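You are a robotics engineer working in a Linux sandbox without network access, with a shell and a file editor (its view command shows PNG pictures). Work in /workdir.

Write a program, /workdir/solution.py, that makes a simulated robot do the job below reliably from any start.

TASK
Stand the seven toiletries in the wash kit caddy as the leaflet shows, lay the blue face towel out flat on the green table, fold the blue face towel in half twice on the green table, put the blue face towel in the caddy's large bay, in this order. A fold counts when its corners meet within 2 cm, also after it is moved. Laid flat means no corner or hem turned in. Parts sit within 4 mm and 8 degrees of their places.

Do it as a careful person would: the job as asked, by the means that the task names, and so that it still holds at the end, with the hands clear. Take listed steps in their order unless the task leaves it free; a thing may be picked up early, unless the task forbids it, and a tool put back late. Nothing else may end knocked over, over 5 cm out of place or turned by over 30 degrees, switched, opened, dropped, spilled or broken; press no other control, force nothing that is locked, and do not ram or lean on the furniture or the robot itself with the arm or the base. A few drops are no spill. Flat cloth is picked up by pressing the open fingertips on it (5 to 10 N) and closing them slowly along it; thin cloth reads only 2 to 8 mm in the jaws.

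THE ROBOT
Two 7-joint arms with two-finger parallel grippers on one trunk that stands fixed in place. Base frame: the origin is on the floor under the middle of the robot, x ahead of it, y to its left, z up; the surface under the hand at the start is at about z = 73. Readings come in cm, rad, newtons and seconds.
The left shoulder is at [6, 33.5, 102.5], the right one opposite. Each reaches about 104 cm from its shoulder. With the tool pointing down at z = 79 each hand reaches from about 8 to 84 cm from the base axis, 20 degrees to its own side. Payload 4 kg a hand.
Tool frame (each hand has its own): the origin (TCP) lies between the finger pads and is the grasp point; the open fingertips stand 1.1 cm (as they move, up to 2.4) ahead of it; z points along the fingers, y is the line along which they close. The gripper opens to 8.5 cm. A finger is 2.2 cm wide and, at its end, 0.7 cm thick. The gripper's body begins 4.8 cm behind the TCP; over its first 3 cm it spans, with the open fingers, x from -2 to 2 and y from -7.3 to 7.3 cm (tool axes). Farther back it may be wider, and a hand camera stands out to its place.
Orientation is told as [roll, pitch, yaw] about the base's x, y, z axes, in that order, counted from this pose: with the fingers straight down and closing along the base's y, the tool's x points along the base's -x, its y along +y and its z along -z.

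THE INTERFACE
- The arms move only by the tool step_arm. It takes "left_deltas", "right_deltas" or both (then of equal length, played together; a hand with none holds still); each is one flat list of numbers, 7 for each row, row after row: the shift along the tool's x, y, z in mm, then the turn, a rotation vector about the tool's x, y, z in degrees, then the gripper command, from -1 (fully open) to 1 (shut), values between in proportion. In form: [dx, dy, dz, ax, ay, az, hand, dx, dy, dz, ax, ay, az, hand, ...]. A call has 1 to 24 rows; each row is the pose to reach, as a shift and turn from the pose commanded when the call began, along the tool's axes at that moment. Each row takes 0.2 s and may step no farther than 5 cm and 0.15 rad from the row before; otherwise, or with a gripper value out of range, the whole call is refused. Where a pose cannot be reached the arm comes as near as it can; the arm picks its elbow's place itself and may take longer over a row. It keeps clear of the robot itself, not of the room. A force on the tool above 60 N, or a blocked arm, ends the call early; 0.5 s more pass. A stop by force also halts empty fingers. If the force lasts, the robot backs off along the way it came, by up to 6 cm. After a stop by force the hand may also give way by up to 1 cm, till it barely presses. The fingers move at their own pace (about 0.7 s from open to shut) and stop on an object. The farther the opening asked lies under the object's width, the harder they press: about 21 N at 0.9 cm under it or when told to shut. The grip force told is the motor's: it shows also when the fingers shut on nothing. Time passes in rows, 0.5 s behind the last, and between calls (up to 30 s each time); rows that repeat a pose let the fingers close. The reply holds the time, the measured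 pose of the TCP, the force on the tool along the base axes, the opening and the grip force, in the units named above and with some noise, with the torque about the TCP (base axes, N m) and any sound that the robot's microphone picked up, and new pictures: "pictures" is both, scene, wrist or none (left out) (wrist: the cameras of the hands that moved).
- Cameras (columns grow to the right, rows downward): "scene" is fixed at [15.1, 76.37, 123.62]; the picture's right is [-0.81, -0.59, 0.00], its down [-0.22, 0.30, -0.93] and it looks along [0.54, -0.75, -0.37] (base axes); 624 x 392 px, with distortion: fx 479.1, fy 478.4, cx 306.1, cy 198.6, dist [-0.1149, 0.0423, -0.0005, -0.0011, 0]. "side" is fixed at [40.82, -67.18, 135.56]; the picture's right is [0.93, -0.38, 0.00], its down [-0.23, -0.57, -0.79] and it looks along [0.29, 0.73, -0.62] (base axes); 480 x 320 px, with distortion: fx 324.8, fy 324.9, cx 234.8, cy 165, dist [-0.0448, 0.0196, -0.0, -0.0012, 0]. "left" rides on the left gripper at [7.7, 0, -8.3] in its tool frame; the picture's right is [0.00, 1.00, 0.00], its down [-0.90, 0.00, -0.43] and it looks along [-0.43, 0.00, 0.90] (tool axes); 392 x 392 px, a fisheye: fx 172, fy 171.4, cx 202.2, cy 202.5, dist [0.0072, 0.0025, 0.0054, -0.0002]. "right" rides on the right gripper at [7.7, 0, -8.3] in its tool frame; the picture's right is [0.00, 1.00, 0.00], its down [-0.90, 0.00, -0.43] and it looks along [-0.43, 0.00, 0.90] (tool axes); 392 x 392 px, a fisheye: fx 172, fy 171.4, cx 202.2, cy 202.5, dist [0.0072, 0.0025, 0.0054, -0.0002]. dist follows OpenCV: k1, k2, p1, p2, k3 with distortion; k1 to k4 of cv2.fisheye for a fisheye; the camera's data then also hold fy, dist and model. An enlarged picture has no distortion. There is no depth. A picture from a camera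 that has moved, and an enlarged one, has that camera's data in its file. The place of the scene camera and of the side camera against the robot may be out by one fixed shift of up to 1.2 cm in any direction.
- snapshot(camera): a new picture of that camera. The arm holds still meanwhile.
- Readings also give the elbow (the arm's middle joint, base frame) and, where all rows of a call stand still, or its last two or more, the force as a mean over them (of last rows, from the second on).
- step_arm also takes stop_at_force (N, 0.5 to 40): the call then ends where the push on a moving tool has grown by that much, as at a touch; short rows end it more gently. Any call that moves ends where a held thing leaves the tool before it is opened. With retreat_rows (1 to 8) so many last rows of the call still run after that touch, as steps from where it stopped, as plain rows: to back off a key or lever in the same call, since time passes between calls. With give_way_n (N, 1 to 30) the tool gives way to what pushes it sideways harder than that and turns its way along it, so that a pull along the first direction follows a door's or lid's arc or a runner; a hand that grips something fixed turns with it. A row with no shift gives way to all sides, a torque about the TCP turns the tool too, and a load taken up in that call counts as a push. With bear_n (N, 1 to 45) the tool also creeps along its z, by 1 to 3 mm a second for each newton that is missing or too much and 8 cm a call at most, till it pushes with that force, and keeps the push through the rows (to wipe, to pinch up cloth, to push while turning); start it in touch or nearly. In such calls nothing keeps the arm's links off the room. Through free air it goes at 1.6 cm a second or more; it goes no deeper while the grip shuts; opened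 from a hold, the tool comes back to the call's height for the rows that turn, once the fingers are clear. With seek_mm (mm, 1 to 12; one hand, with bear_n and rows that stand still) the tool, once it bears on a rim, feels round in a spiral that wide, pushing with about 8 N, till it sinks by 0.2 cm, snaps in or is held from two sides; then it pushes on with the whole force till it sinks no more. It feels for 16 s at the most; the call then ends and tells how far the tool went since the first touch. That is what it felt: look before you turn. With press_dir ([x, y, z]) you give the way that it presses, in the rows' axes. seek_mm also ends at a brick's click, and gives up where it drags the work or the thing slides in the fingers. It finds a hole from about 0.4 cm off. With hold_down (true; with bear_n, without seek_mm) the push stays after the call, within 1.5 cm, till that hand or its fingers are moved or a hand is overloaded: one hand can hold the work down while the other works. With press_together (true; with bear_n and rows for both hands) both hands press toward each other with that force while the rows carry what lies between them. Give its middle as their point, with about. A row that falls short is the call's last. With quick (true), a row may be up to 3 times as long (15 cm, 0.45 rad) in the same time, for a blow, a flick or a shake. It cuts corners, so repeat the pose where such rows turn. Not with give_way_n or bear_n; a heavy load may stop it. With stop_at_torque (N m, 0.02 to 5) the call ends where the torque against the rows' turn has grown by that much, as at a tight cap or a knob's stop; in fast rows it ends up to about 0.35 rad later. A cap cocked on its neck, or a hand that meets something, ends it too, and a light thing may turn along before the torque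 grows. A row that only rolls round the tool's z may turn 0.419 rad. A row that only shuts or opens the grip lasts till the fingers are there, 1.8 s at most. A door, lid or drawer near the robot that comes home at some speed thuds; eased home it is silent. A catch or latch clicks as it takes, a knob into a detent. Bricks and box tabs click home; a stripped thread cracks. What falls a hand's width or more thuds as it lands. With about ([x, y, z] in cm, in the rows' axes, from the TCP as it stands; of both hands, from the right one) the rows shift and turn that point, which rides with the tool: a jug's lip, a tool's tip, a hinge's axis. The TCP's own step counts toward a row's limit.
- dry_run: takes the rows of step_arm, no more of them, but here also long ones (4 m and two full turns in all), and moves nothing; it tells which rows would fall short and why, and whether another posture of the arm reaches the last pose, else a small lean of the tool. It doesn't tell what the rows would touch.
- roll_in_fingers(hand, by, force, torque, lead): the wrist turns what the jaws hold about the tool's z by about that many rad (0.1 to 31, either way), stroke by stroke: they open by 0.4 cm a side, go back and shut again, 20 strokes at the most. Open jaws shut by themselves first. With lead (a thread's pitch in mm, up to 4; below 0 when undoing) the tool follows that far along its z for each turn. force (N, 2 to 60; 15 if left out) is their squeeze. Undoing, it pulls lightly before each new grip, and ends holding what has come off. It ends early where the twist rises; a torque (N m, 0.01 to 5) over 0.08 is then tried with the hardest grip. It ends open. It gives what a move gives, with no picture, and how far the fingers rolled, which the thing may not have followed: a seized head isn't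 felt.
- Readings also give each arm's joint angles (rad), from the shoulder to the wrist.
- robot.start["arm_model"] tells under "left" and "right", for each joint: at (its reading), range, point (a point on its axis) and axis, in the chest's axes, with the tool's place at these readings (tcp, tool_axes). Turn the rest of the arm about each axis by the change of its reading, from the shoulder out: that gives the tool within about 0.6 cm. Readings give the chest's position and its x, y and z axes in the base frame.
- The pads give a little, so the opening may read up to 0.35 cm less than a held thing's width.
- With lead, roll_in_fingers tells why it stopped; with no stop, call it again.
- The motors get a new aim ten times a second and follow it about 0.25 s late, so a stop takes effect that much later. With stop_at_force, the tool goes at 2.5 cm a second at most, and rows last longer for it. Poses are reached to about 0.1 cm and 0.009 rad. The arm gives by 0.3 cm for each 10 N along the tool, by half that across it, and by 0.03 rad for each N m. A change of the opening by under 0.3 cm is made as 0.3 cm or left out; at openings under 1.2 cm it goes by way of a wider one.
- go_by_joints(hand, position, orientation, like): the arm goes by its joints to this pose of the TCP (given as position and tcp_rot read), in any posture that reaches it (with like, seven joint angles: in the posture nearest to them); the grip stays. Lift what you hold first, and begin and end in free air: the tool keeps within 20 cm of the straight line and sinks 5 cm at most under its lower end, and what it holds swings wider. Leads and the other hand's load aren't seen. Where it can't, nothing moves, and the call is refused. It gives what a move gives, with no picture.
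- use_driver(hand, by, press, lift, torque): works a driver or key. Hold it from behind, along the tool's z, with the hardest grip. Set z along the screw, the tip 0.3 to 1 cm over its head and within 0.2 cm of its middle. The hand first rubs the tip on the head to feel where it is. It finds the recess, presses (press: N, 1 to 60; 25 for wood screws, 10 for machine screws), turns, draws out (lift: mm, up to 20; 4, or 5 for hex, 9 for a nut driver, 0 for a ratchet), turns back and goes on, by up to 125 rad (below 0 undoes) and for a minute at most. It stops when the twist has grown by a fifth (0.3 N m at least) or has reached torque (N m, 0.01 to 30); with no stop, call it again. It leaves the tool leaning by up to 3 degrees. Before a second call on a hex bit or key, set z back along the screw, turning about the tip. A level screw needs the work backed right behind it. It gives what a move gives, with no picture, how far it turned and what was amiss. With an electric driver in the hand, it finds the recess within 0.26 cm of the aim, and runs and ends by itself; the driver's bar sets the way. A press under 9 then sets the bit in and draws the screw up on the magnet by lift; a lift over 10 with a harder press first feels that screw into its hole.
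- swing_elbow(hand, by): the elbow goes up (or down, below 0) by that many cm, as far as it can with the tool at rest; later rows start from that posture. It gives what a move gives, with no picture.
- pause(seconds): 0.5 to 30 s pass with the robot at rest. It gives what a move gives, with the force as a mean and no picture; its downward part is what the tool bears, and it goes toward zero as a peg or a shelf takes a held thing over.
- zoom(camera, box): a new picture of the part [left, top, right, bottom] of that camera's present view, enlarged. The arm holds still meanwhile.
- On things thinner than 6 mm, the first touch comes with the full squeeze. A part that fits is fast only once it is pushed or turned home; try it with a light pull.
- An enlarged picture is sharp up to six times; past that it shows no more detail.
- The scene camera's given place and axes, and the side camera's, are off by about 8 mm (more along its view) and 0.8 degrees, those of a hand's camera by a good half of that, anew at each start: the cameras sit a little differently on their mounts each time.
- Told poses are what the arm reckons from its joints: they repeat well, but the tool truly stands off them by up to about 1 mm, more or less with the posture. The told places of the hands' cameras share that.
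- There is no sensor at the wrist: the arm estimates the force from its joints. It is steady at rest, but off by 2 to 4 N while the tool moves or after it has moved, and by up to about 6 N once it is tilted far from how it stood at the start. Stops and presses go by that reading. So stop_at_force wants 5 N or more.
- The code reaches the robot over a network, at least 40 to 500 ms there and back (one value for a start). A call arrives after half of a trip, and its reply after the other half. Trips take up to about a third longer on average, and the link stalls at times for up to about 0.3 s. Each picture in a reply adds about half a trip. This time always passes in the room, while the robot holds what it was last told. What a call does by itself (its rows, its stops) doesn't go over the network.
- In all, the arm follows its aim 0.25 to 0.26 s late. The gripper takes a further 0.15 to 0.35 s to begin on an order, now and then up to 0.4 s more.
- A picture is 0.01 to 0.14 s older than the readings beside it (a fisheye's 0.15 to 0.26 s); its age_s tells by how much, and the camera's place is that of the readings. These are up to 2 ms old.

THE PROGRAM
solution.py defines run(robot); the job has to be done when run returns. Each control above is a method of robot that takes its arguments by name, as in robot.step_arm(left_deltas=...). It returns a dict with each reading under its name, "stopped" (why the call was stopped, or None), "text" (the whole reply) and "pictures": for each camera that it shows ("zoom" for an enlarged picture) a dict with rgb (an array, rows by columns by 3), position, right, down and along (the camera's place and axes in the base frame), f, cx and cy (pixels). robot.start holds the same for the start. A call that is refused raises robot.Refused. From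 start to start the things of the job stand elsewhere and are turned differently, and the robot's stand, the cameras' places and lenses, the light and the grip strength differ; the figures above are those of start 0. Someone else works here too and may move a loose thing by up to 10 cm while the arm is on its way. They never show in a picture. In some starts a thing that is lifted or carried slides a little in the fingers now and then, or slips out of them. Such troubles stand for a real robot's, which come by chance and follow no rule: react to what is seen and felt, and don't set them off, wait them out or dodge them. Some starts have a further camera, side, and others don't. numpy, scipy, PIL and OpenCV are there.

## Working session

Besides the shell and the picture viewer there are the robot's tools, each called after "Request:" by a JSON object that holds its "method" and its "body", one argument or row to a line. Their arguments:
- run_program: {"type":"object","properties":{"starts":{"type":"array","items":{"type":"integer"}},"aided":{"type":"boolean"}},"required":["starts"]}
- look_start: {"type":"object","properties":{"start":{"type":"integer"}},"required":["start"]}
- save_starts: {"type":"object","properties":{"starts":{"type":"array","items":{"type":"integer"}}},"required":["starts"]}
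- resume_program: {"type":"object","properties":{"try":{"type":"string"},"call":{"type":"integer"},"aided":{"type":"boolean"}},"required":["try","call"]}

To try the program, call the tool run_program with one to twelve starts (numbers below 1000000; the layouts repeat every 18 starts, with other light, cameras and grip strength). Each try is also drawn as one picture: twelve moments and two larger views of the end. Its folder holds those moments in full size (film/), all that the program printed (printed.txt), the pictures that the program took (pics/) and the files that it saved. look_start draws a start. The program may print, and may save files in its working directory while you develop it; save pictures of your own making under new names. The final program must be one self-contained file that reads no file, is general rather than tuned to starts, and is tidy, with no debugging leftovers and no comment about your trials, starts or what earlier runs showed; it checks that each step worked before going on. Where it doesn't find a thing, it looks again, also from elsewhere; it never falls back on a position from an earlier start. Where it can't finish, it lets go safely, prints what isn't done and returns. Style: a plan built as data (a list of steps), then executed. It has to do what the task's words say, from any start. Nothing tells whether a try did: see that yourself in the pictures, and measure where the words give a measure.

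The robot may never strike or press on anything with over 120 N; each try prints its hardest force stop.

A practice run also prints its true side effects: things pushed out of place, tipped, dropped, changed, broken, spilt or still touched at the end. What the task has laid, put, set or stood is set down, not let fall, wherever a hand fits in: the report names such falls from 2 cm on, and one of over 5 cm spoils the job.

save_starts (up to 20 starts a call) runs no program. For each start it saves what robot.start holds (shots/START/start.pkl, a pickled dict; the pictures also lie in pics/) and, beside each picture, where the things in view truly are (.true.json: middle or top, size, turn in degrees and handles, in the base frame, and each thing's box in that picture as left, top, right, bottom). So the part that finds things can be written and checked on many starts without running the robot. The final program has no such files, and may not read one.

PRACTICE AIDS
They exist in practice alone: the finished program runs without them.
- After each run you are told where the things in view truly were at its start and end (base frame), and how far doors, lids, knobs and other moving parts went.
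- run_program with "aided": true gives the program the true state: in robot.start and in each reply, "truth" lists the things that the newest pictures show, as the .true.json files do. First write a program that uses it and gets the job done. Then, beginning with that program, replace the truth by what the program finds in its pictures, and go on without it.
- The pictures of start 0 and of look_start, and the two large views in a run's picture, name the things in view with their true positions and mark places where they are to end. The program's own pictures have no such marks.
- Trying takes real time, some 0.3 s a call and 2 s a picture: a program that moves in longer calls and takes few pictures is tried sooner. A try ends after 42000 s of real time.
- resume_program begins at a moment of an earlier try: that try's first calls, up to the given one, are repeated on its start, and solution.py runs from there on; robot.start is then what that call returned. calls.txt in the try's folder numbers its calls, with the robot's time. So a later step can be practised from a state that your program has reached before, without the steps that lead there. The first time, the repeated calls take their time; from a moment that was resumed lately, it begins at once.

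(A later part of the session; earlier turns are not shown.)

Request:
{"method": "run_program", "body": {
  "starts": [216,217,218,219,220,221,222,223,224,225,226,227],
  "aided": true
}}

```text
start 216: the program ran to its end; ended at 2201 s after 1121 calls; force stops 0; side effects: none; picture: runs/014_start216/film.png
truly, at the start (base frame, cm): wash kit caddy middle [68.3, -17.0, 74.2], turned -90.0 degrees; shampoo bottle middle [42.0, -16.0, 77.4], turned -10.0 degrees; cologne bottle middle [73.1, -32.0, 77.4], turned 170.0 degrees; mouthwash bottle middle [41.9, -29.4, 76.9], turned -152.0 degrees; lotion bottle middle [61.0, -31.9, 77.0], turned 88.0 degrees; soap box middle [48.8, -13.9, 76.6], turned -121.0 degrees; toothpaste box middle [50.9, -31.6, 78.2], turned -32.0 degrees; talc box middle [51.5, 11.9, 76.8], turned 148.0 degrees; blue face towel middle [67.7, 12.7, 74.7], its own corners [[66.6, 15.3, 73.3], [58.6, 10.3, 76.1], [74.8, 0.6, 73.3], [75.7, 25.5, 73.6]], 44% lying open; green table top [74.7, 32.0, 73.0], turned -90.0 degrees; caddy's large bay top [73.1, -17.0, 73.4], turned -90.0 degrees; price block middle [46.2, 30.0, 75.0], turned -90.0 degrees; green plug middle [45.2, -42.1, 73.6], turned 0.0 degrees; orange plug middle [49.6, -42.2, 73.5], turned 0.0 degrees; red plug middle [54.2, -42.2, 73.5], turned 0.0 degrees; green lead middle [45.2, -55.4, 73.3]
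truly, at the end (base frame, cm): wash kit caddy middle [68.3, -17.3, 74.2], turned -91.0 degrees; shampoo bottle middle [43.8, -16.5, 77.4], turned -8.0 degrees; cologne bottle middle [73.1, -32.0, 77.4], turned 170.0 degrees; mouthwash bottle middle [42.1, -29.6, 76.9], turned -153.0 degrees; lotion bottle middle [61.0, -31.8, 77.0], turned 88.0 degrees; soap box middle [48.8, -13.9, 76.6], turned -121.0 degrees; toothpaste box middle [50.9, -31.6, 78.3], turned -33.0 degrees; talc box middle [55.6, 14.7, 74.1], turned 117.0 degrees; blue face towel middle [58.3, 9.7, 73.6], its own corners [[45.2, 24.8, 73.3], [43.5, -3.4, 73.3], [71.8, -5.5, 73.3], [72.9, 22.7, 73.6]], 97% lying open; green table top [74.7, 32.0, 73.0], turned -90.0 degrees; caddy's large bay top [73.1, -17.4, 73.4], turned -91.0 degrees; price block middle [46.2, 30.0, 75.0], turned -90.0 degrees; yellow t-shirt middle [61.9, 53.0, 75.2], its own corners (two of the hem, then the upper outer ends) [[56.9, 50.6, 73.3], [62.3, 53.6, 73.2], [65.1, 46.8, 73.1], [57.5, 64.5, 73.1]], the middle of its top edge [66.4, 56.5, 73.2], 22% lying open; red plug middle [54.2, -42.2, 73.5], turned 0.0 degrees; orange plug middle [49.6, -42.2, 73.5], turned 0.0 degrees; green plug middle [45.2, -42.1, 73.6], turned 0.0 degrees
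not done: stand the shampoo bottle in the caddy
not done: stand the cologne bottle in the caddy
not done: stand the mouthwash bottle in the caddy
not done: stand the lotion bottle in the caddy
not done: stand the soap box in the caddy
not done: stand the talc box in the caddy
not done: stand the toothpaste box in the caddy
not done: lay the towel out flat
not done: fold the towel in half
not done: fold the towel in half again
not done: put the towel in the large bay

start 217: the program ran to its end; ended at 950 s after 594 calls; force stops 0; side effects: none; picture: runs/014_start217/film.png
truly, at the start (base frame, cm): wash kit caddy middle [58.5, -25.0, 74.2], turned -88.0 degrees; shampoo bottle middle [43.1, -8.9, 77.4], turned 22.0 degrees; cologne bottle middle [40.9, -37.6, 77.4], turned -180.0 degrees; mouthwash bottle middle [32.7, -29.9, 76.9], turned 74.0 degrees; lotion bottle middle [62.6, -39.0, 77.0], turned -101.0 degrees; soap box middle [36.2, -21.7, 76.6], turned 105.0 degrees; toothpaste box middle [39.1, -33.3, 78.2], turned 0.0 degrees; talc box middle [36.3, -10.1, 76.8], turned 173.0 degrees; blue face towel middle [56.9, 11.9, 74.8], its own corners [[56.1, 13.5, 73.3], [47.5, 7.4, 75.3], [64.4, 0.3, 73.3], [64.8, 24.4, 73.5]], 41% lying open; green table top [64.7, 27.0, 73.0], turned -90.0 degrees; caddy's large bay top [63.3, -24.8, 73.4], turned -88.0 degrees; price block middle [36.2, 25.0, 75.0], turned -90.0 degrees; red plug middle [44.2, -47.2, 73.5], turned 0.0 degrees; orange plug middle [39.6, -47.2, 73.5], turned 0.0 degrees; green plug middle [35.2, -47.1, 73.6], turned 0.0 degrees; blue plug middle [48.7, -58.6, 73.6], turned 0.0 degrees
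truly, at the end (base frame, cm): wash kit caddy middle [58.5, -25.0, 74.2], turned -88.0 degrees; shampoo bottle middle [51.4, -18.7, 77.8], turned 71.0 degrees; cologne bottle middle [51.6, -23.1, 77.8], turned 176.0 degrees; mouthwash bottle middle [51.7, -27.6, 77.3], turned 64.0 degrees; lotion bottle middle [51.8, -32.0, 77.4], turned -105.0 degrees; soap box middle [46.2, -19.9, 77.0], turned 92.0 degrees; toothpaste box middle [46.4, -25.9, 78.6], turned 92.0 degrees; talc box middle [46.5, -31.4, 77.2], turned -88.0 degrees; blue face towel middle [63.7, -24.7, 74.8], its own corners [[70.1, -32.2, 74.8], [69.7, -32.5, 74.0], [70.4, -31.6, 73.7], [70.2, -31.3, 75.7]], 26% lying open; green table top [64.7, 27.0, 73.0], turned -90.0 degrees; caddy's large bay top [63.3, -24.8, 73.4], turned -88.0 degrees; wash kit leaflet middle [84.6, -19.5, 86.3], turned -90.0 degrees; yellow t-shirt middle [51.9, 48.0, 75.2], its own corners (two of the hem, then the upper outer ends) [[46.9, 45.7, 73.3], [52.3, 48.6, 73.2], [55.1, 41.8, 73.1], [47.5, 59.5, 73.1]], the middle of its top edge [56.4, 51.5, 73.2], 22% lying open; red plug middle [44.2, -47.2, 73.5], turned 0.0 degrees; orange plug middle [39.6, -47.2, 73.5], turned 0.0 degrees; price block middle [36.2, 25.0, 75.0], turned -90.0 degrees
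all steps are done

start 218: the program ran to its end; ended at 962 s after 600 calls; force stops 0; side effects: none; picture: runs/014_start218/film.png
truly, at the start (base frame, cm): wash kit caddy middle [57.4, -16.0, 74.2], turned -89.0 degrees; shampoo bottle middle [40.8, -1.1, 77.4], turned 1.0 degrees; cologne bottle middle [39.0, -16.7, 77.4], turned 36.0 degrees; mouthwash bottle middle [64.3, -30.3, 76.9], turned -156.0 degrees; lotion bottle middle [37.6, -29.9, 77.0], turned -138.0 degrees; soap box middle [37.1, -9.7, 76.6], turned -42.0 degrees; toothpaste box middle [41.5, 5.9, 78.2], turned -48.0 degrees; talc box middle [37.5, -23.3, 76.8], turned 70.0 degrees; blue face towel middle [53.6, 15.2, 74.7], its own corners [[52.5, 16.9, 73.3], [43.3, 11.5, 75.1], [60.1, 2.4, 73.3], [63.2, 27.4, 73.5]], 44% lying open; green table top [64.7, 32.0, 73.0], turned -90.0 degrees; caddy's large bay top [62.2, -15.9, 73.4], turned -89.0 degrees; price block middle [36.2, 30.0, 75.0], turned -90.0 degrees; red plug middle [44.2, -42.2, 73.5], turned 0.0 degrees; orange plug middle [39.6, -42.2, 73.5], turned 0.0 degrees; green plug middle [35.2, -42.1, 73.6], turned 0.0 degrees; wash kit leaflet middle [84.8, -13.8, 86.3], turned -89.0 degrees
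truly, at the end (base frame, cm): wash kit caddy middle [57.4, -16.0, 74.2], turned -89.0 degrees; shampoo bottle middle [50.4, -9.5, 77.8], turned 5.0 degrees; cologne bottle middle [50.5, -14.0, 77.8], turned 24.0 degrees; mouthwash bottle middle [50.6, -18.5, 77.3], turned -153.0 degrees; lotion bottle middle [50.6, -23.0, 77.4], turned 47.0 degrees; soap box middle [45.2, -10.6, 77.0], turned 91.0 degrees; toothpaste box middle [45.2, -16.8, 78.6], turned -89.0 degrees; talc box middle [45.4, -22.1, 77.2], turned 91.0 degrees; blue face towel middle [61.5, -15.8, 74.7], its own corners [[67.5, -23.5, 74.8], [67.2, -24.0, 74.1], [67.2, -23.2, 73.7], [67.8, -22.4, 75.8]], 26% lying open; green table top [64.7, 32.0, 73.0], turned -90.0 degrees; caddy's large bay top [62.2, -15.9, 73.4], turned -89.0 degrees; wash kit leaflet middle [84.8, -13.8, 86.3], turned -89.0 degrees; yellow t-shirt middle [51.9, 53.0, 75.2], its own corners (two of the hem, then the upper outer ends) [[46.8, 50.7, 73.3], [52.3, 53.6, 73.2], [55.1, 46.8, 73.1], [47.5, 64.5, 73.1]], the middle of its top edge [56.4, 56.5, 73.2], 22% lying open; red plug middle [44.2, -42.2, 73.5], turned 0.0 degrees; price block middle [36.2, 30.0, 75.0], turned -90.0 degrees; orange plug middle [39.6, -42.2, 73.5], turned 0.0 degrees
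all steps are done

start 219: the program ran to its end; ended at 1216 s after 734 calls; force stops 1, the hardest at 67 N; side effects: none; picture: runs/014_start219/film.png
truly, at the start (base frame, cm): wash kit caddy middle [58.5, -29.1, 74.2], turned -93.0 degrees; shampoo bottle middle [68.4, -43.4, 77.4], turned -44.0 degrees; cologne bottle middle [44.8, -13.1, 77.4], turned 26.0 degrees; mouthwash bottle middle [38.1, -22.8, 76.9], turned -10.0 degrees; lotion bottle middle [32.4, -44.2, 77.0], turned -16.0 degrees; soap box middle [33.1, -13.0, 76.6], turned 93.0 degrees; toothpaste box middle [34.6, -36.3, 78.2], turned -118.0 degrees; talc box middle [40.7, 2.2, 76.8], turned -25.0 degrees; blue face towel middle [59.9, 7.0, 74.7], its own corners [[58.9, 8.7, 73.3], [49.3, 3.5, 74.7], [66.5, -6.6, 73.3], [70.2, 18.6, 73.5]], 46% lying open; green table top [64.7, 22.0, 73.0], turned -90.0 degrees; caddy's large bay top [63.2, -29.4, 73.4], turned -93.0 degrees; price block middle [36.2, 20.0, 75.0], turned -90.0 degrees; red plug middle [44.2, -52.2, 73.5], turned 0.0 degrees; orange plug middle [39.6, -52.2, 73.5], turned 0.0 degrees; green plug middle [35.2, -52.1, 73.6], turned 0.0 degrees; blue plug middle [48.7, -63.5, 73.6], turned 0.0 degrees
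truly, at the end (base frame, cm): wash kit caddy middle [58.4, -29.1, 74.2], turned -93.0 degrees; shampoo bottle middle [60.0, -35.9, 75.8], turned 163.0 degrees; cologne bottle middle [51.7, -26.7, 77.8], turned 25.0 degrees; mouthwash bottle middle [51.5, -31.2, 77.3], turned -11.0 degrees; lotion bottle middle [51.1, -35.5, 77.4], turned -18.0 degrees; soap box middle [46.6, -22.7, 77.0], turned 87.0 degrees; toothpaste box middle [46.3, -29.1, 78.6], turned -93.0 degrees; talc box middle [46.0, -34.3, 77.2], turned 87.0 degrees; blue face towel middle [64.4, -30.8, 75.4], its own corners [[69.8, -38.6, 75.6], [67.8, -39.7, 76.0], [68.9, -38.9, 73.7], [69.7, -37.5, 76.2]], 25% lying open; green table top [64.7, 22.0, 73.0], turned -90.0 degrees; caddy's large bay top [63.2, -29.4, 73.4], turned -93.0 degrees; yellow t-shirt middle [51.9, 43.0, 75.2], its own corners (two of the hem, then the upper outer ends) [[46.8, 40.7, 73.3], [52.3, 43.6, 73.2], [55.1, 36.8, 73.1], [47.5, 54.5, 73.1]], the middle of its top edge [56.4, 46.5, 73.2], 22% lying open; red dish middle [37.9, 77.0, 73.7], turned -90.0 degrees; folded yellow t-shirt middle [56.2, 76.9, 78.2], turned -90.0 degrees; price block middle [36.2, 20.0, 75.0], turned -90.0 degrees; folded yellow t-shirt middle [57.0, 77.5, 76.1], turned -89.0 degrees
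not done: stand the shampoo bottle in the caddy
not done: put the towel in the large bay

start 220: the program ran to its end; ended at 852 s after 543 calls; force stops 0; side effects: none; picture: runs/014_start220/film.png
truly, at the start (base frame, cm): wash kit caddy middle [63.4, -25.8, 74.2], turned -93.0 degrees; shampoo bottle middle [44.3, -26.0, 77.4], turned 79.0 degrees; cologne bottle middle [38.0, -29.1, 77.4], turned -10.0 degrees; mouthwash bottle middle [73.7, -42.8, 76.9], turned 171.0 degrees; lotion bottle middle [50.5, -39.9, 77.0], turned -23.0 degrees; soap box middle [41.3, -14.3, 76.6], turned -92.0 degrees; toothpaste box middle [41.9, -38.9, 78.2], turned -3.0 degrees; talc box middle [46.0, 1.6, 76.8], turned -122.0 degrees; blue face towel middle [59.4, 6.2, 74.7], its own corners [[58.2, 8.5, 73.3], [49.3, 1.5, 76.8], [62.3, -6.4, 73.3], [70.0, 17.3, 73.5]], 43% lying open; green table top [69.7, 22.0, 73.0], turned -90.0 degrees; caddy's large bay top [68.2, -26.1, 73.4], turned -93.0 degrees; price block middle [41.2, 20.0, 75.0], turned -90.0 degrees; orange plug middle [44.6, -52.2, 73.5], turned 0.0 degrees; green plug middle [40.2, -52.1, 73.6], turned 0.0 degrees; red plug middle [49.2, -52.2, 73.5], turned 0.0 degrees
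truly, at the end (base frame, cm): wash kit caddy middle [63.5, -25.8, 74.2], turned -93.0 degrees; shampoo bottle middle [56.9, -18.8, 77.8], turned 100.0 degrees; cologne bottle middle [56.7, -23.4, 77.8], turned -12.0 degrees; mouthwash bottle middle [56.5, -27.9, 77.3], turned 170.0 degrees; lotion bottle middle [56.3, -32.2, 77.4], turned -54.0 degrees; soap box middle [51.6, -19.6, 77.0], turned -93.0 degrees; toothpaste box middle [51.3, -25.8, 78.6], turned 87.0 degrees; talc box middle [51.1, -31.2, 77.2], turned -93.0 degrees; blue face towel middle [67.0, -25.8, 74.8], its own corners [[72.5, -33.4, 74.9], [71.7, -34.8, 74.0], [72.5, -33.8, 73.7], [72.3, -32.5, 75.8]], 26% lying open; green table top [69.7, 22.0, 73.0], turned -90.0 degrees; caddy's large bay top [68.3, -26.1, 73.4], turned -93.0 degrees; wash kit leaflet middle [91.6, -19.9, 86.3], turned -90.0 degrees; red plug middle [49.2, -52.2, 73.5], turned 0.0 degrees; yellow t-shirt middle [56.9, 43.0, 75.2], its own corners (two of the hem, then the upper outer ends) [[51.9, 40.6, 73.3], [57.3, 43.6, 73.2], [60.1, 36.8, 73.1], [52.5, 54.5, 73.1]], the middle of its top edge [61.4, 46.5, 73.2], 22% lying open; orange plug middle [44.6, -52.2, 73.5], turned 0.0 degrees; red dish middle [42.9, 77.0, 73.7], turned -90.0 degrees
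all steps are done

start 221: the program ran to its end; ended at 1073 s after 693 calls; force stops 0; side effects: none; picture: runs/014_start221/film.png
truly, at the start (base frame, cm): wash kit caddy middle [58.3, -27.0, 74.2], turned -90.0 degrees; shampoo bottle middle [36.6, -33.6, 77.4], turned -1.0 degrees; cologne bottle middle [44.3, -41.9, 77.4], turned 39.0 degrees; mouthwash bottle middle [67.0, -42.8, 76.9], turned 49.0 degrees; lotion bottle middle [37.2, -41.5, 77.0], turned -69.0 degrees; soap box middle [35.0, -5.3, 76.6], turned 148.0 degrees; toothpaste box middle [36.0, -16.1, 78.2], turned -170.0 degrees; talc box middle [50.7, -42.9, 76.8], turned 161.0 degrees; blue face towel middle [52.0, 4.5, 74.8], its own corners [[51.5, 6.2, 73.3], [43.2, 0.3, 75.7], [60.4, -6.6, 73.3], [57.8, 18.4, 73.5]], 43% lying open; green table top [64.7, 22.0, 73.0], turned -90.0 degrees; caddy's large bay top [63.1, -27.0, 73.4], turned -90.0 degrees; price block middle [36.2, 20.0, 75.0], turned -90.0 degrees; red plug middle [44.2, -52.2, 73.5], turned 0.0 degrees; orange plug middle [39.6, -52.2, 73.5], turned 0.0 degrees; green plug middle [35.2, -52.1, 73.6], turned 0.0 degrees
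truly, at the end (base frame, cm): wash kit caddy middle [58.3, -27.0, 74.2], turned -90.0 degrees; shampoo bottle middle [51.4, -20.4, 77.8], turned 11.0 degrees; cologne bottle middle [51.4, -24.9, 77.8], turned -4.0 degrees; mouthwash bottle middle [51.3, -29.5, 77.3], turned 118.0 degrees; lotion bottle middle [51.3, -33.8, 77.4], turned 109.0 degrees; soap box middle [46.1, -21.3, 77.0], turned -90.0 degrees; toothpaste box middle [46.2, -27.5, 78.6], turned -90.0 degrees; talc box middle [46.1, -33.0, 77.2], turned -90.0 degrees; blue face towel middle [62.2, -26.6, 74.8], its own corners [[68.5, -34.1, 74.8], [66.8, -35.2, 74.0], [67.9, -34.1, 73.7], [68.4, -33.6, 75.5]], 26% lying open; green table top [64.7, 22.0, 73.0], turned -90.0 degrees; caddy's large bay top [63.1, -27.0, 73.4], turned -90.0 degrees; wash kit leaflet middle [84.8, -23.7, 86.3], turned -89.0 degrees; yellow t-shirt middle [51.9, 43.0, 75.2], its own corners (two of the hem, then the upper outer ends) [[46.9, 40.7, 73.3], [52.3, 43.6, 73.2], [55.1, 36.8, 73.1], [47.5, 54.5, 73.1]], the middle of its top edge [56.4, 46.5, 73.2], 22% lying open; red plug middle [44.2, -52.2, 73.5], turned 0.0 degrees; orange plug middle [39.6, -52.2, 73.5], turned 0.0 degrees; red dish middle [37.9, 77.0, 73.7], turned -90.0 degrees
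all steps are done

start 222: the program ran to its end; ended at 2465 s after 1495 calls; force stops 0; side effects: none; picture: runs/014_start222/film.png
truly, at the start (base frame, cm): wash kit caddy middle [63.3, -32.0, 74.2], turned -90.0 degrees; shampoo bottle middle [44.3, -32.8, 77.4], turned -42.0 degrees; cologne bottle middle [39.4, -41.2, 77.4], turned 7.0 degrees; mouthwash bottle middle [71.7, -45.9, 76.9], turned 12.0 degrees; lotion bottle middle [45.2, -43.7, 77.0], turned -156.0 degrees; soap box middle [45.2, -11.3, 76.6], turned 144.0 degrees; toothpaste box middle [43.0, -17.0, 78.2], turned -163.0 degrees; talc box middle [43.0, -21.8, 76.8], turned 161.0 degrees; blue face towel middle [61.6, 0.7, 74.6], its own corners [[60.7, 2.2, 73.3], [52.3, -3.8, 75.3], [69.8, -10.9, 73.3], [69.3, 14.8, 73.5]], 45% lying open; green table top [69.7, 17.0, 73.0], turned -90.0 degrees; caddy's large bay top [68.1, -32.0, 73.4], turned -90.0 degrees; price block middle [41.2, 15.0, 75.0], turned -90.0 degrees; red plug middle [49.2, -57.2, 73.5], turned 0.0 degrees; orange plug middle [44.6, -57.2, 73.5], turned 0.0 degrees; green plug middle [40.2, -57.1, 73.6], turned 0.0 degrees; blue plug middle [53.7, -68.6, 73.6], turned 0.0 degrees
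truly, at the end (base frame, cm): wash kit caddy middle [63.3, -32.0, 74.2], turned -90.0 degrees; shampoo bottle middle [41.0, -33.1, 77.4], turned -40.0 degrees; cologne bottle middle [37.9, -41.1, 77.4], turned 9.0 degrees; mouthwash bottle middle [71.0, -45.4, 76.9], turned 19.0 degrees; lotion bottle middle [45.3, -43.6, 77.0], turned -156.0 degrees; soap box middle [65.1, -34.5, 77.0], turned -89.0 degrees; toothpaste box middle [41.2, -18.1, 78.3], turned -163.0 degrees; talc box middle [44.3, -22.2, 76.8], turned 164.0 degrees; blue face towel middle [70.1, -32.7, 75.3], its own corners [[75.4, -41.0, 74.3], [73.0, -41.3, 74.8], [73.2, -41.3, 73.7], [76.2, -39.4, 75.3]], 22% lying open; green table top [69.7, 17.0, 73.0], turned -90.0 degrees; caddy's large bay top [68.1, -32.0, 73.4], turned -90.0 degrees; wash kit leaflet middle [89.5, -28.8, 86.3], turned -92.0 degrees; red plug middle [49.2, -57.2, 73.5], turned 0.0 degrees; red dish middle [42.9, 72.0, 73.7], turned -90.0 degrees; yellow t-shirt middle [56.9, 38.0, 75.2], its own corners (two of the hem, then the upper outer ends) [[51.9, 35.6, 73.3], [57.3, 38.6, 73.2], [60.1, 31.8, 73.1], [52.5, 49.5, 73.1]], the middle of its top edge [61.4, 41.5, 73.2], 22% lying open; orange plug middle [44.6, -57.2, 73.5], turned 0.0 degrees
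not done: stand the shampoo bottle in the caddy
not done: stand the cologne bottle in the caddy
not done: stand the mouthwash bottle in the caddy
not done: stand the lotion bottle in the caddy
not done: stand the soap box in the caddy
not done: stand the talc box in the caddy
not done: stand the toothpaste box in the caddy

start 223: the program ran to its end; ended at 1065 s after 658 calls; force stops 0; side effects: none; picture: runs/014_start223/film.png
truly, at the start (base frame, cm): wash kit caddy middle [53.3, -22.0, 74.2], turned -90.0 degrees; shampoo bottle middle [49.2, -36.3, 77.4], turned -49.0 degrees; cologne bottle middle [32.7, -12.3, 77.4], turned 33.0 degrees; mouthwash bottle middle [27.9, -31.3, 76.9], turned 169.0 degrees; lotion bottle middle [35.5, -37.4, 77.0], turned -63.0 degrees; soap box middle [34.1, -29.9, 76.6], turned -82.0 degrees; toothpaste box middle [33.5, -18.9, 78.2], turned 113.0 degrees; talc box middle [33.1, 7.1, 76.8], turned 122.0 degrees; blue face towel middle [45.9, 9.2, 74.7], its own corners [[44.8, 10.5, 73.4], [36.7, 3.6, 75.1], [54.8, -1.8, 73.3], [52.9, 23.4, 73.5]], 44% lying open; green table top [59.7, 27.0, 73.0], turned -90.0 degrees; caddy's large bay top [58.1, -22.0, 73.4], turned -90.0 degrees; price block middle [31.2, 25.0, 75.0], turned -90.0 degrees; wash kit leaflet middle [80.5, -19.0, 86.3], turned -89.0 degrees; red plug middle [39.2, -47.2, 73.5], turned 0.0 degrees; orange plug middle [34.6, -47.2, 73.5], turned 0.0 degrees; green plug middle [30.2, -47.1, 73.6], turned 0.0 degrees
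truly, at the end (base frame, cm): wash kit caddy middle [53.3, -22.0, 74.2], turned -90.0 degrees; shampoo bottle middle [46.4, -15.4, 77.8], turned -46.0 degrees; cologne bottle middle [46.5, -19.8, 77.8], turned 59.0 degrees; mouthwash bottle middle [46.3, -24.3, 77.3], turned 75.0 degrees; lotion bottle middle [46.4, -28.8, 77.4], turned -61.0 degrees; soap box middle [41.2, -16.4, 77.0], turned 90.0 degrees; toothpaste box middle [41.2, -24.3, 79.7], turned -90.0 degrees; talc box middle [41.2, -28.3, 77.3], turned 90.0 degrees; blue face towel middle [57.9, -21.9, 74.8], its own corners [[64.1, -29.6, 74.7], [63.0, -30.5, 73.9], [63.9, -29.2, 73.7], [64.2, -28.6, 75.7]], 26% lying open; green table top [59.7, 27.0, 73.0], turned -90.0 degrees; caddy's large bay top [58.1, -22.0, 73.4], turned -90.0 degrees; wash kit leaflet middle [80.5, -19.0, 86.3], turned -89.0 degrees; yellow t-shirt middle [46.9, 48.0, 75.2], its own corners (two of the hem, then the upper outer ends) [[41.9, 45.7, 73.3], [47.3, 48.6, 73.2], [50.1, 41.8, 73.1], [42.5, 59.5, 73.1]], the middle of its top edge [51.4, 51.5, 73.2], 22% lying open; red plug middle [39.2, -47.2, 73.5], turned 0.0 degrees; orange plug middle [34.6, -47.2, 73.5], turned 0.0 degrees; price block middle [31.2, 25.0, 75.0], turned -90.0 degrees
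not done: stand the toothpaste box in the caddy

start 224: the program ran to its end; ended at 865 s after 596 calls; force stops 0; side effects: none; picture: runs/014_start224/film.png
truly, at the start (base frame, cm): wash kit caddy middle [59.0, -26.5, 74.2], turned -93.0 degrees; shampoo bottle middle [33.8, -31.2, 77.4], turned -143.0 degrees; cologne bottle middle [43.6, -41.6, 77.4], turned -38.0 degrees; mouthwash bottle middle [39.4, -19.7, 76.9], turned 1.0 degrees; lotion bottle middle [50.6, -42.6, 77.0], turned 1.0 degrees; soap box middle [38.1, -9.8, 76.6], turned 73.0 degrees; toothpaste box middle [33.8, -24.3, 78.2], turned -179.0 degrees; talc box middle [40.1, -35.9, 76.8], turned 21.0 degrees; blue face towel middle [50.4, 1.6, 74.7], its own corners [[49.8, 4.4, 73.4], [40.3, -5.2, 75.8], [52.6, -10.2, 73.3], [60.4, 12.4, 73.3]], 41% lying open; green table top [64.7, 22.0, 73.0], turned -90.0 degrees; caddy's large bay top [63.8, -26.7, 73.4], turned -93.0 degrees; red plug middle [44.2, -52.2, 73.5], turned 0.0 degrees; price block middle [36.2, 20.0, 75.0], turned -90.0 degrees; orange plug middle [39.6, -52.2, 73.5], turned 0.0 degrees; green plug middle [35.2, -52.1, 73.6], turned 0.0 degrees; wash kit leaflet middle [86.2, -20.6, 86.3], turned -90.0 degrees
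truly, at the end (base frame, cm): wash kit caddy middle [59.0, -26.5, 74.2], turned -93.0 degrees; shampoo bottle middle [52.5, -19.5, 77.8], turned -145.0 degrees; cologne bottle middle [52.2, -24.0, 77.8], turned -84.0 degrees; mouthwash bottle middle [51.9, -28.6, 77.3], turned -1.0 degrees; lotion bottle middle [51.9, -32.9, 77.4], turned 132.0 degrees; soap box middle [58.4, -23.3, 75.5], turned 92.0 degrees; toothpaste box middle [46.8, -26.4, 78.6], turned -93.0 degrees; talc box middle [46.5, -31.9, 77.2], turned 87.0 degrees; blue face towel middle [64.5, -26.7, 75.4], its own corners [[69.8, -35.1, 74.7], [69.5, -35.2, 74.0], [69.1, -34.1, 73.7], [70.5, -34.1, 75.4]], 25% lying open; green table top [64.7, 22.0, 73.0], turned -90.0 degrees; caddy's large bay top [63.8, -26.7, 73.4], turned -93.0 degrees; wash kit leaflet middle [86.2, -20.6, 86.3], turned -90.0 degrees; yellow t-shirt middle [51.9, 43.0, 75.2], its own corners (two of the hem, then the upper outer ends) [[46.9, 40.7, 73.3], [52.3, 43.6, 73.2], [55.1, 36.8, 73.1], [47.5, 54.5, 73.1]], the middle of its top edge [56.4, 46.5, 73.2], 22% lying open; red plug middle [44.2, -52.2, 73.5], turned 0.0 degrees; red dish middle [37.9, 77.0, 73.7], turned -90.0 degrees; orange plug middle [39.6, -52.2, 73.5], turned 0.0 degrees
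not done: stand the soap box in the caddy

start 225: the program ran to its end; ended at 938 s after 645 calls; force stops 0; side effects: none; picture: runs/014_start225/film.png
truly, at the start (base frame, cm): wash kit caddy middle [59.0, -15.4, 74.2], turned -87.0 degrees; shampoo bottle middle [37.7, -7.4, 77.4], turned 155.0 degrees; cologne bottle middle [42.7, -34.1, 77.4], turned 90.0 degrees; mouthwash bottle middle [72.5, -31.2, 76.9], turned -121.0 degrees; lotion bottle middle [30.2, -11.2, 77.0], turned -123.0 degrees; soap box middle [37.9, 8.8, 76.6], turned -172.0 degrees; toothpaste box middle [38.2, -15.6, 78.2], turned -158.0 degrees; talc box middle [36.6, -25.3, 76.8], turned 96.0 degrees; blue face towel middle [57.4, 18.4, 74.9], its own corners [[56.3, 20.0, 73.3], [48.0, 13.5, 74.6], [66.3, 7.0, 73.3], [65.1, 30.9, 73.4]], 40% lying open; green table top [64.7, 32.0, 73.0], turned -90.0 degrees; caddy's large bay top [63.8, -15.2, 73.4], turned -87.0 degrees; price block middle [36.2, 30.0, 75.0], turned -90.0 degrees; yellow t-shirt middle [51.9, 53.0, 75.2], its own corners (two of the hem, then the upper outer ends) [[46.9, 50.7, 73.3], [52.3, 53.6, 73.2], [55.1, 46.8, 73.1], [47.5, 64.5, 73.1]], the middle of its top edge [56.4, 56.5, 73.2], 22% lying open; orange plug middle [39.6, -42.2, 73.5], turned 0.0 degrees; red plug middle [44.2, -42.2, 73.5], turned 0.0 degrees; green plug middle [35.2, -42.1, 73.6], turned 0.0 degrees
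truly, at the end (base frame, cm): wash kit caddy middle [59.0, -15.4, 74.2], turned -87.0 degrees; shampoo bottle middle [51.8, -9.1, 77.8], turned 168.0 degrees; cologne bottle middle [52.0, -13.7, 77.8], turned 87.0 degrees; mouthwash bottle middle [52.3, -18.1, 77.3], turned -124.0 degrees; lotion bottle middle [52.5, -22.6, 77.4], turned -125.0 degrees; soap box middle [46.7, -10.4, 77.0], turned 93.0 degrees; toothpaste box middle [47.0, -16.7, 78.6], turned -87.0 degrees; talc box middle [56.5, -9.4, 76.0], turned 39.0 degrees; blue face towel middle [64.0, -14.8, 75.1], its own corners [[69.6, -22.4, 74.6], [70.8, -22.3, 74.0], [70.9, -21.4, 73.7], [70.0, -21.1, 75.8]], 25% lying open; green table top [64.7, 32.0, 73.0], turned -90.0 degrees; caddy's large bay top [63.8, -15.1, 73.4], turned -87.0 degrees; wash kit leaflet middle [87.1, -6.6, 86.3], turned -89.0 degrees; yellow t-shirt middle [51.9, 53.0, 75.2], its own corners (two of the hem, then the upper outer ends) [[46.9, 50.7, 73.3], [52.3, 53.6, 73.2], [55.1, 46.8, 73.1], [47.5, 64.5, 73.1]], the middle of its top edge [56.4, 56.5, 73.2], 22% lying open; price block middle [36.2, 30.0, 75.0], turned -90.0 degrees; red plug middle [44.2, -42.2, 73.5], turned 0.0 degrees; orange plug middle [39.6, -42.2, 73.5], turned 0.0 degrees
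not done: stand the talc box in the caddy

start 226: the program ran to its end; ended at 1027 s after 573 calls; force stops 0; side effects: none; picture: runs/014_start226/film.png
truly, at the start (base frame, cm): wash kit caddy middle [53.5, -16.2, 74.2], turned -91.0 degrees; shampoo bottle middle [55.6, -30.0, 77.4], turned 26.0 degrees; cologne bottle middle [40.2, -31.0, 77.4], turned 104.0 degrees; mouthwash bottle middle [32.1, -28.6, 76.9], turned -29.0 degrees; lotion bottle middle [61.9, -32.8, 77.0], turned -137.0 degrees; soap box middle [33.7, -3.9, 76.6], turned -170.0 degrees; toothpaste box middle [34.2, -14.1, 78.2], turned 72.0 degrees; talc box middle [49.3, -31.2, 76.8], turned -128.0 degrees; blue face towel middle [46.7, 16.0, 74.8], its own corners [[46.6, 18.9, 73.3], [35.7, 9.8, 75.3], [48.3, 3.9, 73.3], [57.1, 25.3, 73.3]], 41% lying open; green table top [59.7, 32.0, 73.0], turned -90.0 degrees; caddy's large bay top [58.3, -16.3, 73.4], turned -91.0 degrees; price block middle [31.2, 30.0, 75.0], turned -90.0 degrees; red plug middle [39.2, -42.2, 73.5], turned 0.0 degrees; orange plug middle [34.6, -42.2, 73.5], turned 0.0 degrees; green plug middle [30.2, -42.1, 73.6], turned 0.0 degrees; yellow t-shirt middle [46.9, 53.0, 75.2], its own corners (two of the hem, then the upper outer ends) [[41.9, 50.7, 73.3], [47.3, 53.6, 73.2], [50.1, 46.8, 73.1], [42.5, 64.5, 73.1]], the middle of its top edge [51.4, 56.5, 73.2], 22% lying open
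truly, at the end (base frame, cm): wash kit caddy middle [53.5, -16.2, 74.2], turned -91.0 degrees; shampoo bottle middle [46.7, -9.4, 77.8], turned -62.0 degrees; cologne bottle middle [46.7, -14.1, 77.8], turned 69.0 degrees; mouthwash bottle middle [46.6, -18.5, 77.3], turned -27.0 degrees; lotion bottle middle [46.6, -22.9, 77.4], turned -137.0 degrees; soap box middle [41.5, -10.5, 77.0], turned 90.0 degrees; toothpaste box middle [41.4, -16.7, 78.6], turned 90.0 degrees; talc box middle [41.4, -22.0, 77.2], turned -90.0 degrees; blue face towel middle [57.4, -16.2, 74.7], its own corners [[63.6, -24.0, 74.8], [63.0, -24.3, 74.1], [63.2, -23.4, 73.7], [63.6, -22.5, 75.6]], 26% lying open; green table top [59.7, 32.0, 73.0], turned -90.0 degrees; caddy's large bay top [58.3, -16.3, 73.4], turned -91.0 degrees; wash kit leaflet middle [80.1, -13.9, 86.3], turned -88.0 degrees; yellow t-shirt middle [46.9, 53.0, 75.2], its own corners (two of the hem, then the upper outer ends) [[41.9, 50.7, 73.3], [47.3, 53.6, 73.2], [50.1, 46.8, 73.1], [42.5, 64.5, 73.1]], the middle of its top edge [51.4, 56.5, 73.2], 22% lying open; red plug middle [39.2, -42.2, 73.5], turned 0.0 degrees; price block middle [31.2, 30.0, 75.0], turned -90.0 degrees; orange plug middle [34.6, -42.2, 73.5], turned 0.0 degrees
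all steps are done

start 227: the program ran to its end; ended at 915 s after 588 calls; force stops 0; side effects: none; picture: runs/014_start227/film.png
truly, at the start (base frame, cm): wash kit caddy middle [61.2, -27.8, 74.2], turned -91.0 degrees; shampoo bottle middle [41.6, -20.9, 77.4], turned -126.0 degrees; cologne bottle middle [43.1, -37.7, 77.4], turned 136.0 degrees; mouthwash bottle middle [46.6, -43.7, 76.9], turned 43.0 degrees; lotion bottle middle [64.1, -43.2, 77.0], turned -110.0 degrees; soap box middle [47.3, -13.2, 76.6], turned 159.0 degrees; toothpaste box middle [40.8, 7.6, 78.2], turned -100.0 degrees; talc box middle [40.9, -5.8, 76.8], turned 71.0 degrees; blue face towel middle [63.6, 0.5, 74.8], its own corners [[62.7, 2.5, 73.3], [53.7, -3.5, 75.1], [70.8, -11.8, 73.3], [72.8, 12.2, 73.3]], 41% lying open; green table top [69.7, 22.0, 73.0], turned -90.0 degrees; caddy's large bay top [66.0, -27.9, 73.4], turned -91.0 degrees; red plug middle [49.2, -52.2, 73.5], turned 0.0 degrees; orange plug middle [44.6, -52.2, 73.5], turned 0.0 degrees; green plug middle [40.2, -52.1, 73.6], turned 0.0 degrees; price block middle [41.2, 20.0, 75.0], turned -90.0 degrees; blue plug middle [53.7, -63.5, 73.6], turned 0.0 degrees
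truly, at the end (base frame, cm): wash kit caddy middle [61.2, -27.8, 74.2], turned -91.0 degrees; shampoo bottle middle [54.6, -20.9, 77.8], turned -126.0 degrees; cologne bottle middle [54.4, -25.1, 77.9], turned 135.0 degrees; mouthwash bottle middle [54.0, -28.6, 78.2], turned 43.0 degrees; lotion bottle middle [54.2, -34.3, 77.4], turned 131.0 degrees; soap box middle [49.2, -21.8, 77.0], turned -91.0 degrees; toothpaste box middle [49.1, -28.1, 78.6], turned -92.0 degrees; talc box middle [49.0, -33.4, 77.2], turned 89.0 degrees; blue face towel middle [66.3, -27.6, 74.8], its own corners [[72.5, -34.7, 74.9], [72.0, -36.0, 74.0], [72.4, -35.1, 73.7], [72.6, -33.4, 75.8]], 26% lying open; green table top [69.7, 22.0, 73.0], turned -90.0 degrees; caddy's large bay top [66.0, -27.9, 73.4], turned -91.0 degrees; wash kit leaflet middle [91.7, -22.0, 86.3], turned -91.0 degrees; red plug middle [49.2, -52.2, 73.5], turned 0.0 degrees; yellow t-shirt middle [56.9, 43.0, 75.2], its own corners (two of the hem, then the upper outer ends) [[51.8, 40.7, 73.3], [57.3, 43.6, 73.2], [60.1, 36.8, 73.1], [52.5, 54.5, 73.1]], the middle of its top edge [61.4, 46.5, 73.2], 22% lying open; orange plug middle [44.6, -52.2, 73.5], turned 0.0 degrees; green plug middle [40.2, -52.1, 73.6], turned 0.0 degrees
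not done: stand the mouthwash bottle in the caddy
```

```bash
cd /workdir; for r in runs/014*; do echo "== ${r#*start}"; grep -E '^(PRINT|INJECT|LYING|Traceback)' $r/log.txt | grep -v 'not done' | sed -E 's/PRINT stand the //; s/ in the caddy//; s/ bottle//g; s/ box//g; s/ +/ /g' | cut -c1-130 | uniq -c | sed -E 's/^ +1 //; s/^ +//' | head -14; done
```

```text
== 216
shampoo: the fingers did not get round the shampoo
2 shampoo: the caddy has moved
shampoo: the shampoo has moved
3 shampoo: the fingers did not get round the shampoo
7 cologne: the cologne has moved
mouthwash: the fingers did not get round the mouthwash
6 mouthwash: the mouthwash has moved
lotion: the lotion has moved
6 lotion: the fingers did not get round the lotion
7 soap: the soap has moved
7 talc: the fingers did not get round the talc
7 toothpaste: the fingers did not get round the toothpaste
5 PRINT lay the towel out flat: the check failed
PRINT lay the towel out flat: the towel is not in the fingers
== 217
INJECT soap origin
soap: the soap slipped out of the fingers
LYING soap err [ 0.11 -0.06 0. ] at [ 38.3 -18.6 74.1] yaw 14 {'yaw': 106.0, 'tilt': 90}
LYING soap err [0.19 0.34 0. ] at [ 63.3 -26.6 74.5] yaw 92 {'yaw': -175.0, 'tilt': 90}
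INJECT toothpaste deck
toothpaste: the toothpaste slipped out of the fingers
LYING toothpaste err [-0.04 0.02 -1.4 ] at [ 40.9 -25. 75.9] yaw 14 {'yaw': -178.0, 'tilt': 74}
LYING toothpaste err [ 0.08 -0.01 0. ] at [ 63.3 -25.8 74.9] yaw 95 {'yaw': 44.0, 'tilt': 90}
PRINT lay the towel out flat: the check failed
PRINT all steps are done
== 218
INJECT lotion bay
lotion: the lotion slipped out of the fingers
LYING lotion err [-0.09 -0.18 0. ] at [ 62.8 -15.6 74.6] yaw 97 {'yaw': -175.0, 'tilt': 90}
INJECT toothpaste bay
toothpaste: the toothpaste slipped out of the fingers
LYING toothpaste err [ 0.14 -0.16 -1.4 ] at [63. -8.6 76.3] yaw -106 {'yaw': -89.0, 'tilt': 75}
LYING toothpaste err [-0.06 0.01 0. ] at [ 64.3 -13.8 74.9] yaw -106 {'yaw': 46.0, 'tilt': 90}
PRINT lay the towel out flat: the check failed
PRINT all steps are done
== 219
INJECT shampoo bay
shampoo: the shampoo slipped out of the fingers
LYING shampoo err [-0.04 0.04 0. ] at [ 66.1 -34.3 74.8] yaw -88 {'yaw': 2.0, 'tilt': 91}
LYING shampoo err [ 0.14 -0.03 0. ] at [ 63.2 -30.8 74.8] yaw -94 {'yaw': -4.0, 'tilt': 91}
6 shampoo: the shampoo was not found
INJECT soap bay
soap: the soap slipped out of the fingers
PRINT put the towel in the large bay: stopped in row 1 (right hand): the force on the tool passed its limit at 67 N (the readings 
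3 PRINT put the towel in the large bay: the towel has moved
== 220
INJECT soap origin
soap: the soap slipped out of the fingers
INJECT toothpaste bay
toothpaste: the toothpaste slipped out of the fingers
LYING toothpaste err [ 0.35 0.35 -1.3 ] at [ 72.8 -19.1 75.9] yaw 29 {'yaw': 124.0, 'tilt': 78}
LYING toothpaste err [ 0.17 -0.05 -1.3 ] at [ 74.5 -21.5 75.9] yaw 14 {'yaw': 104.0, 'tilt': 76}
LYING toothpaste err [-0.11 0.16 0. ] at [ 70.2 -27.5 74.6] yaw 100 {'yaw': -167.0, 'tilt': 90}
PRINT all steps are done
== 221
INJECT mouthwash bay
mouthwash: the mouthwash slipped out of the fingers
LYING mouthwash err [ 0.11 -0.18 -1.15] at [ 62.2 -39.4 75.8] yaw 83 {'yaw': 16.0, 'tilt': 70}
LYING mouthwash err [-0.05 -0.25 0.05] at [ 63.1 -28.3 75. ] yaw 92 {'yaw': 1.0, 'tilt': 91}
mouthwash: the mouthwash slipped out of the fingers
LYING mouthwash err [ 0.42 -0.42 -1.55] at [ 55.4 -28. 76.6] yaw 180 {'yaw': -104.0, 'tilt': 62}
LYING mouthwash err [ 0.2 -0.19 0.05] at [ 64. -26.7 75. ] yaw -137 {'yaw': -45.0, 'tilt': 91}
INJECT lotion bay
lotion: the lotion slipped out of the fingers
LYING lotion err [-0. 0.1 0. ] at [ 63.9 -30.9 74.6] yaw -65 {'yaw': 25.0, 'tilt': 91}
LYING lotion err [-0.02 0.04 0. ] at [ 63.1 -28.7 74.6] yaw -91 {'yaw': 0.0, 'tilt': 91}
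talc: the talc slipped out of the fingers
PRINT lay the towel out flat: the check failed
PRINT all steps are done
== 222
7 shampoo: the caddy has moved
cologne: the fingers did not get round the cologne
cologne: the caddy has moved
cologne: the cologne has moved
cologne: the caddy has moved
cologne: the cologne has moved
cologne: the caddy has moved
cologne: the cologne has moved
INJECT mouthwash origin
mouthwash: the mouthwash slipped out of the fingers
6 mouthwash: the caddy has moved
lotion: the caddy has moved
4 lotion: the lotion has moved
lotion: the fingers did not get round the lotion
== 223
INJECT mouthwash bay
mouthwash: the mouthwash slipped out of the fingers
LYING mouthwash err [-0.02 -0.21 0.05] at [ 57.5 -18.2 75. ] yaw 72 {'yaw': 161.0, 'tilt': 91}
LYING mouthwash err [ 0.08 -0.19 0.05] at [ 58.1 -23.4 75. ] yaw 92 {'yaw': 179.0, 'tilt': 91}
INJECT toothpaste origin
toothpaste: the toothpaste slipped out of the fingers
LYING toothpaste err [ 0.03 -0.14 0. ] at [ 32.8 -16.4 74.5] yaw 115 {'yaw': -66.0, 'tilt': 90}
LYING toothpaste err [-0.04 -0.03 0. ] at [ 60. -23.6 74.9] yaw 106 {'yaw': -139.0, 'tilt': 90}
toothpaste: the check failed
2 toothpaste: the toothpaste has moved
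LYING toothpaste err [-0.06 -2.14 -3.1 ] at [ 41.2 -24.3 79.7] yaw -94 {'yaw': -90.0, 'tilt': 23}
toothpaste: there is no room to take the toothpaste
LYING toothpaste err [-0.1 0.1 -3.1] at [ 41.2 -24.3 79.7] yaw 92 {'yaw': -90.0, 'tilt': 23}
toothpaste: there is no room to take the toothpaste
== 224
INJECT lotion bay
lotion: the lotion slipped out of the fingers
LYING lotion err [-0.04 -0.18 0.1 ] at [ 61.8 -21.4 74.5] yaw 97 {'yaw': 8.0, 'tilt': 91}
LYING lotion err [-0.15 -0.17 0.1 ] at [ 65.7 -28.2 74.5] yaw 106 {'yaw': 16.0, 'tilt': 91}
INJECT soap bay
soap: the soap slipped out of the fingers
soap: the soap has moved
LYING soap err [0.05 1.51 0.4 ] at [ 58.4 -23.4 75.5] yaw 3 {'yaw': 92.0, 'tilt': 73}
soap: the fingers did not get round the soap
LYING soap err [-0.11 1.59 0.4 ] at [ 58.4 -23.4 75.5] yaw 178 {'yaw': 92.0, 'tilt': 73}
soap: the fingers did not get round the soap
LYING soap err [-0.27 1.43 0.4 ] at [ 58.4 -23.4 75.5] yaw 6 {'yaw': 92.0, 'tilt': 73}
soap: the fingers did not get round the soap
soap: the soap has moved
== 225
INJECT soap bay
soap: the soap slipped out of the fingers
LYING soap err [ 0.36 -0.31 0. ] at [ 68.7 -15.6 74.5] yaw -5 {'yaw': -92.0, 'tilt': 90}
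LYING soap err [1.27 0.43 1.4 ] at [ 63.8 -16.2 74.5] yaw -85 {'yaw': -176.0, 'tilt': 90}
soap: the fingers did not get round the soap
LYING soap err [1.47 0.15 1.4 ] at [ 63.8 -16.2 74.5] yaw -91 {'yaw': -176.0, 'tilt': 90}
soap: the fingers did not get round the soap
LYING soap err [1.19 0.11 1.4 ] at [ 63.8 -16.2 74.5] yaw -85 {'yaw': -176.0, 'tilt': 90}
soap: the fingers did not get round the soap
LYING soap err [-0.05 -0.41 0. ] at [ 63.8 -16.2 74.5] yaw -85 {'yaw': -176.0, 'tilt': 90}
INJECT talc bay
talc: the talc slipped out of the fingers
LYING talc err [-3.66 -4.75 0.6 ] at [57.9 -8.7 76.7] yaw 95 {'yaw': 63.0, 'tilt': 72}
talc: there is no room to take the talc
== 226
INJECT soap bay
soap: the soap slipped out of the fingers
soap: the soap has moved
LYING soap err [-0.34 0.2 0. ] at [ 53.1 -17.2 74.5] yaw 178 {'yaw': -88.0, 'tilt': 90}
LYING soap err [0.18 0.53 0. ] at [ 60.4 -18.1 74.5] yaw 109 {'yaw': -161.0, 'tilt': 90}
INJECT talc origin
talc: the talc slipped out of the fingers
PRINT lay the towel out flat: the check failed
PRINT all steps are done
== 227
INJECT mouthwash deck
mouthwash: the mouthwash slipped out of the fingers
6 mouthwash: there is no room to take the mouthwash
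INJECT lotion bay
lotion: the lotion slipped out of the fingers
LYING lotion err [0.05 0.04 0.1 ] at [ 66.4 -22.5 74.5] yaw 109 {'yaw': 21.0, 'tilt': 91}
LYING lotion err [0.02 0. 0.1 ] at [ 68. -29.4 74.5] yaw 106 {'yaw': 17.0, 'tilt': 91}
PRINT lay the towel out flat: the check failed
```

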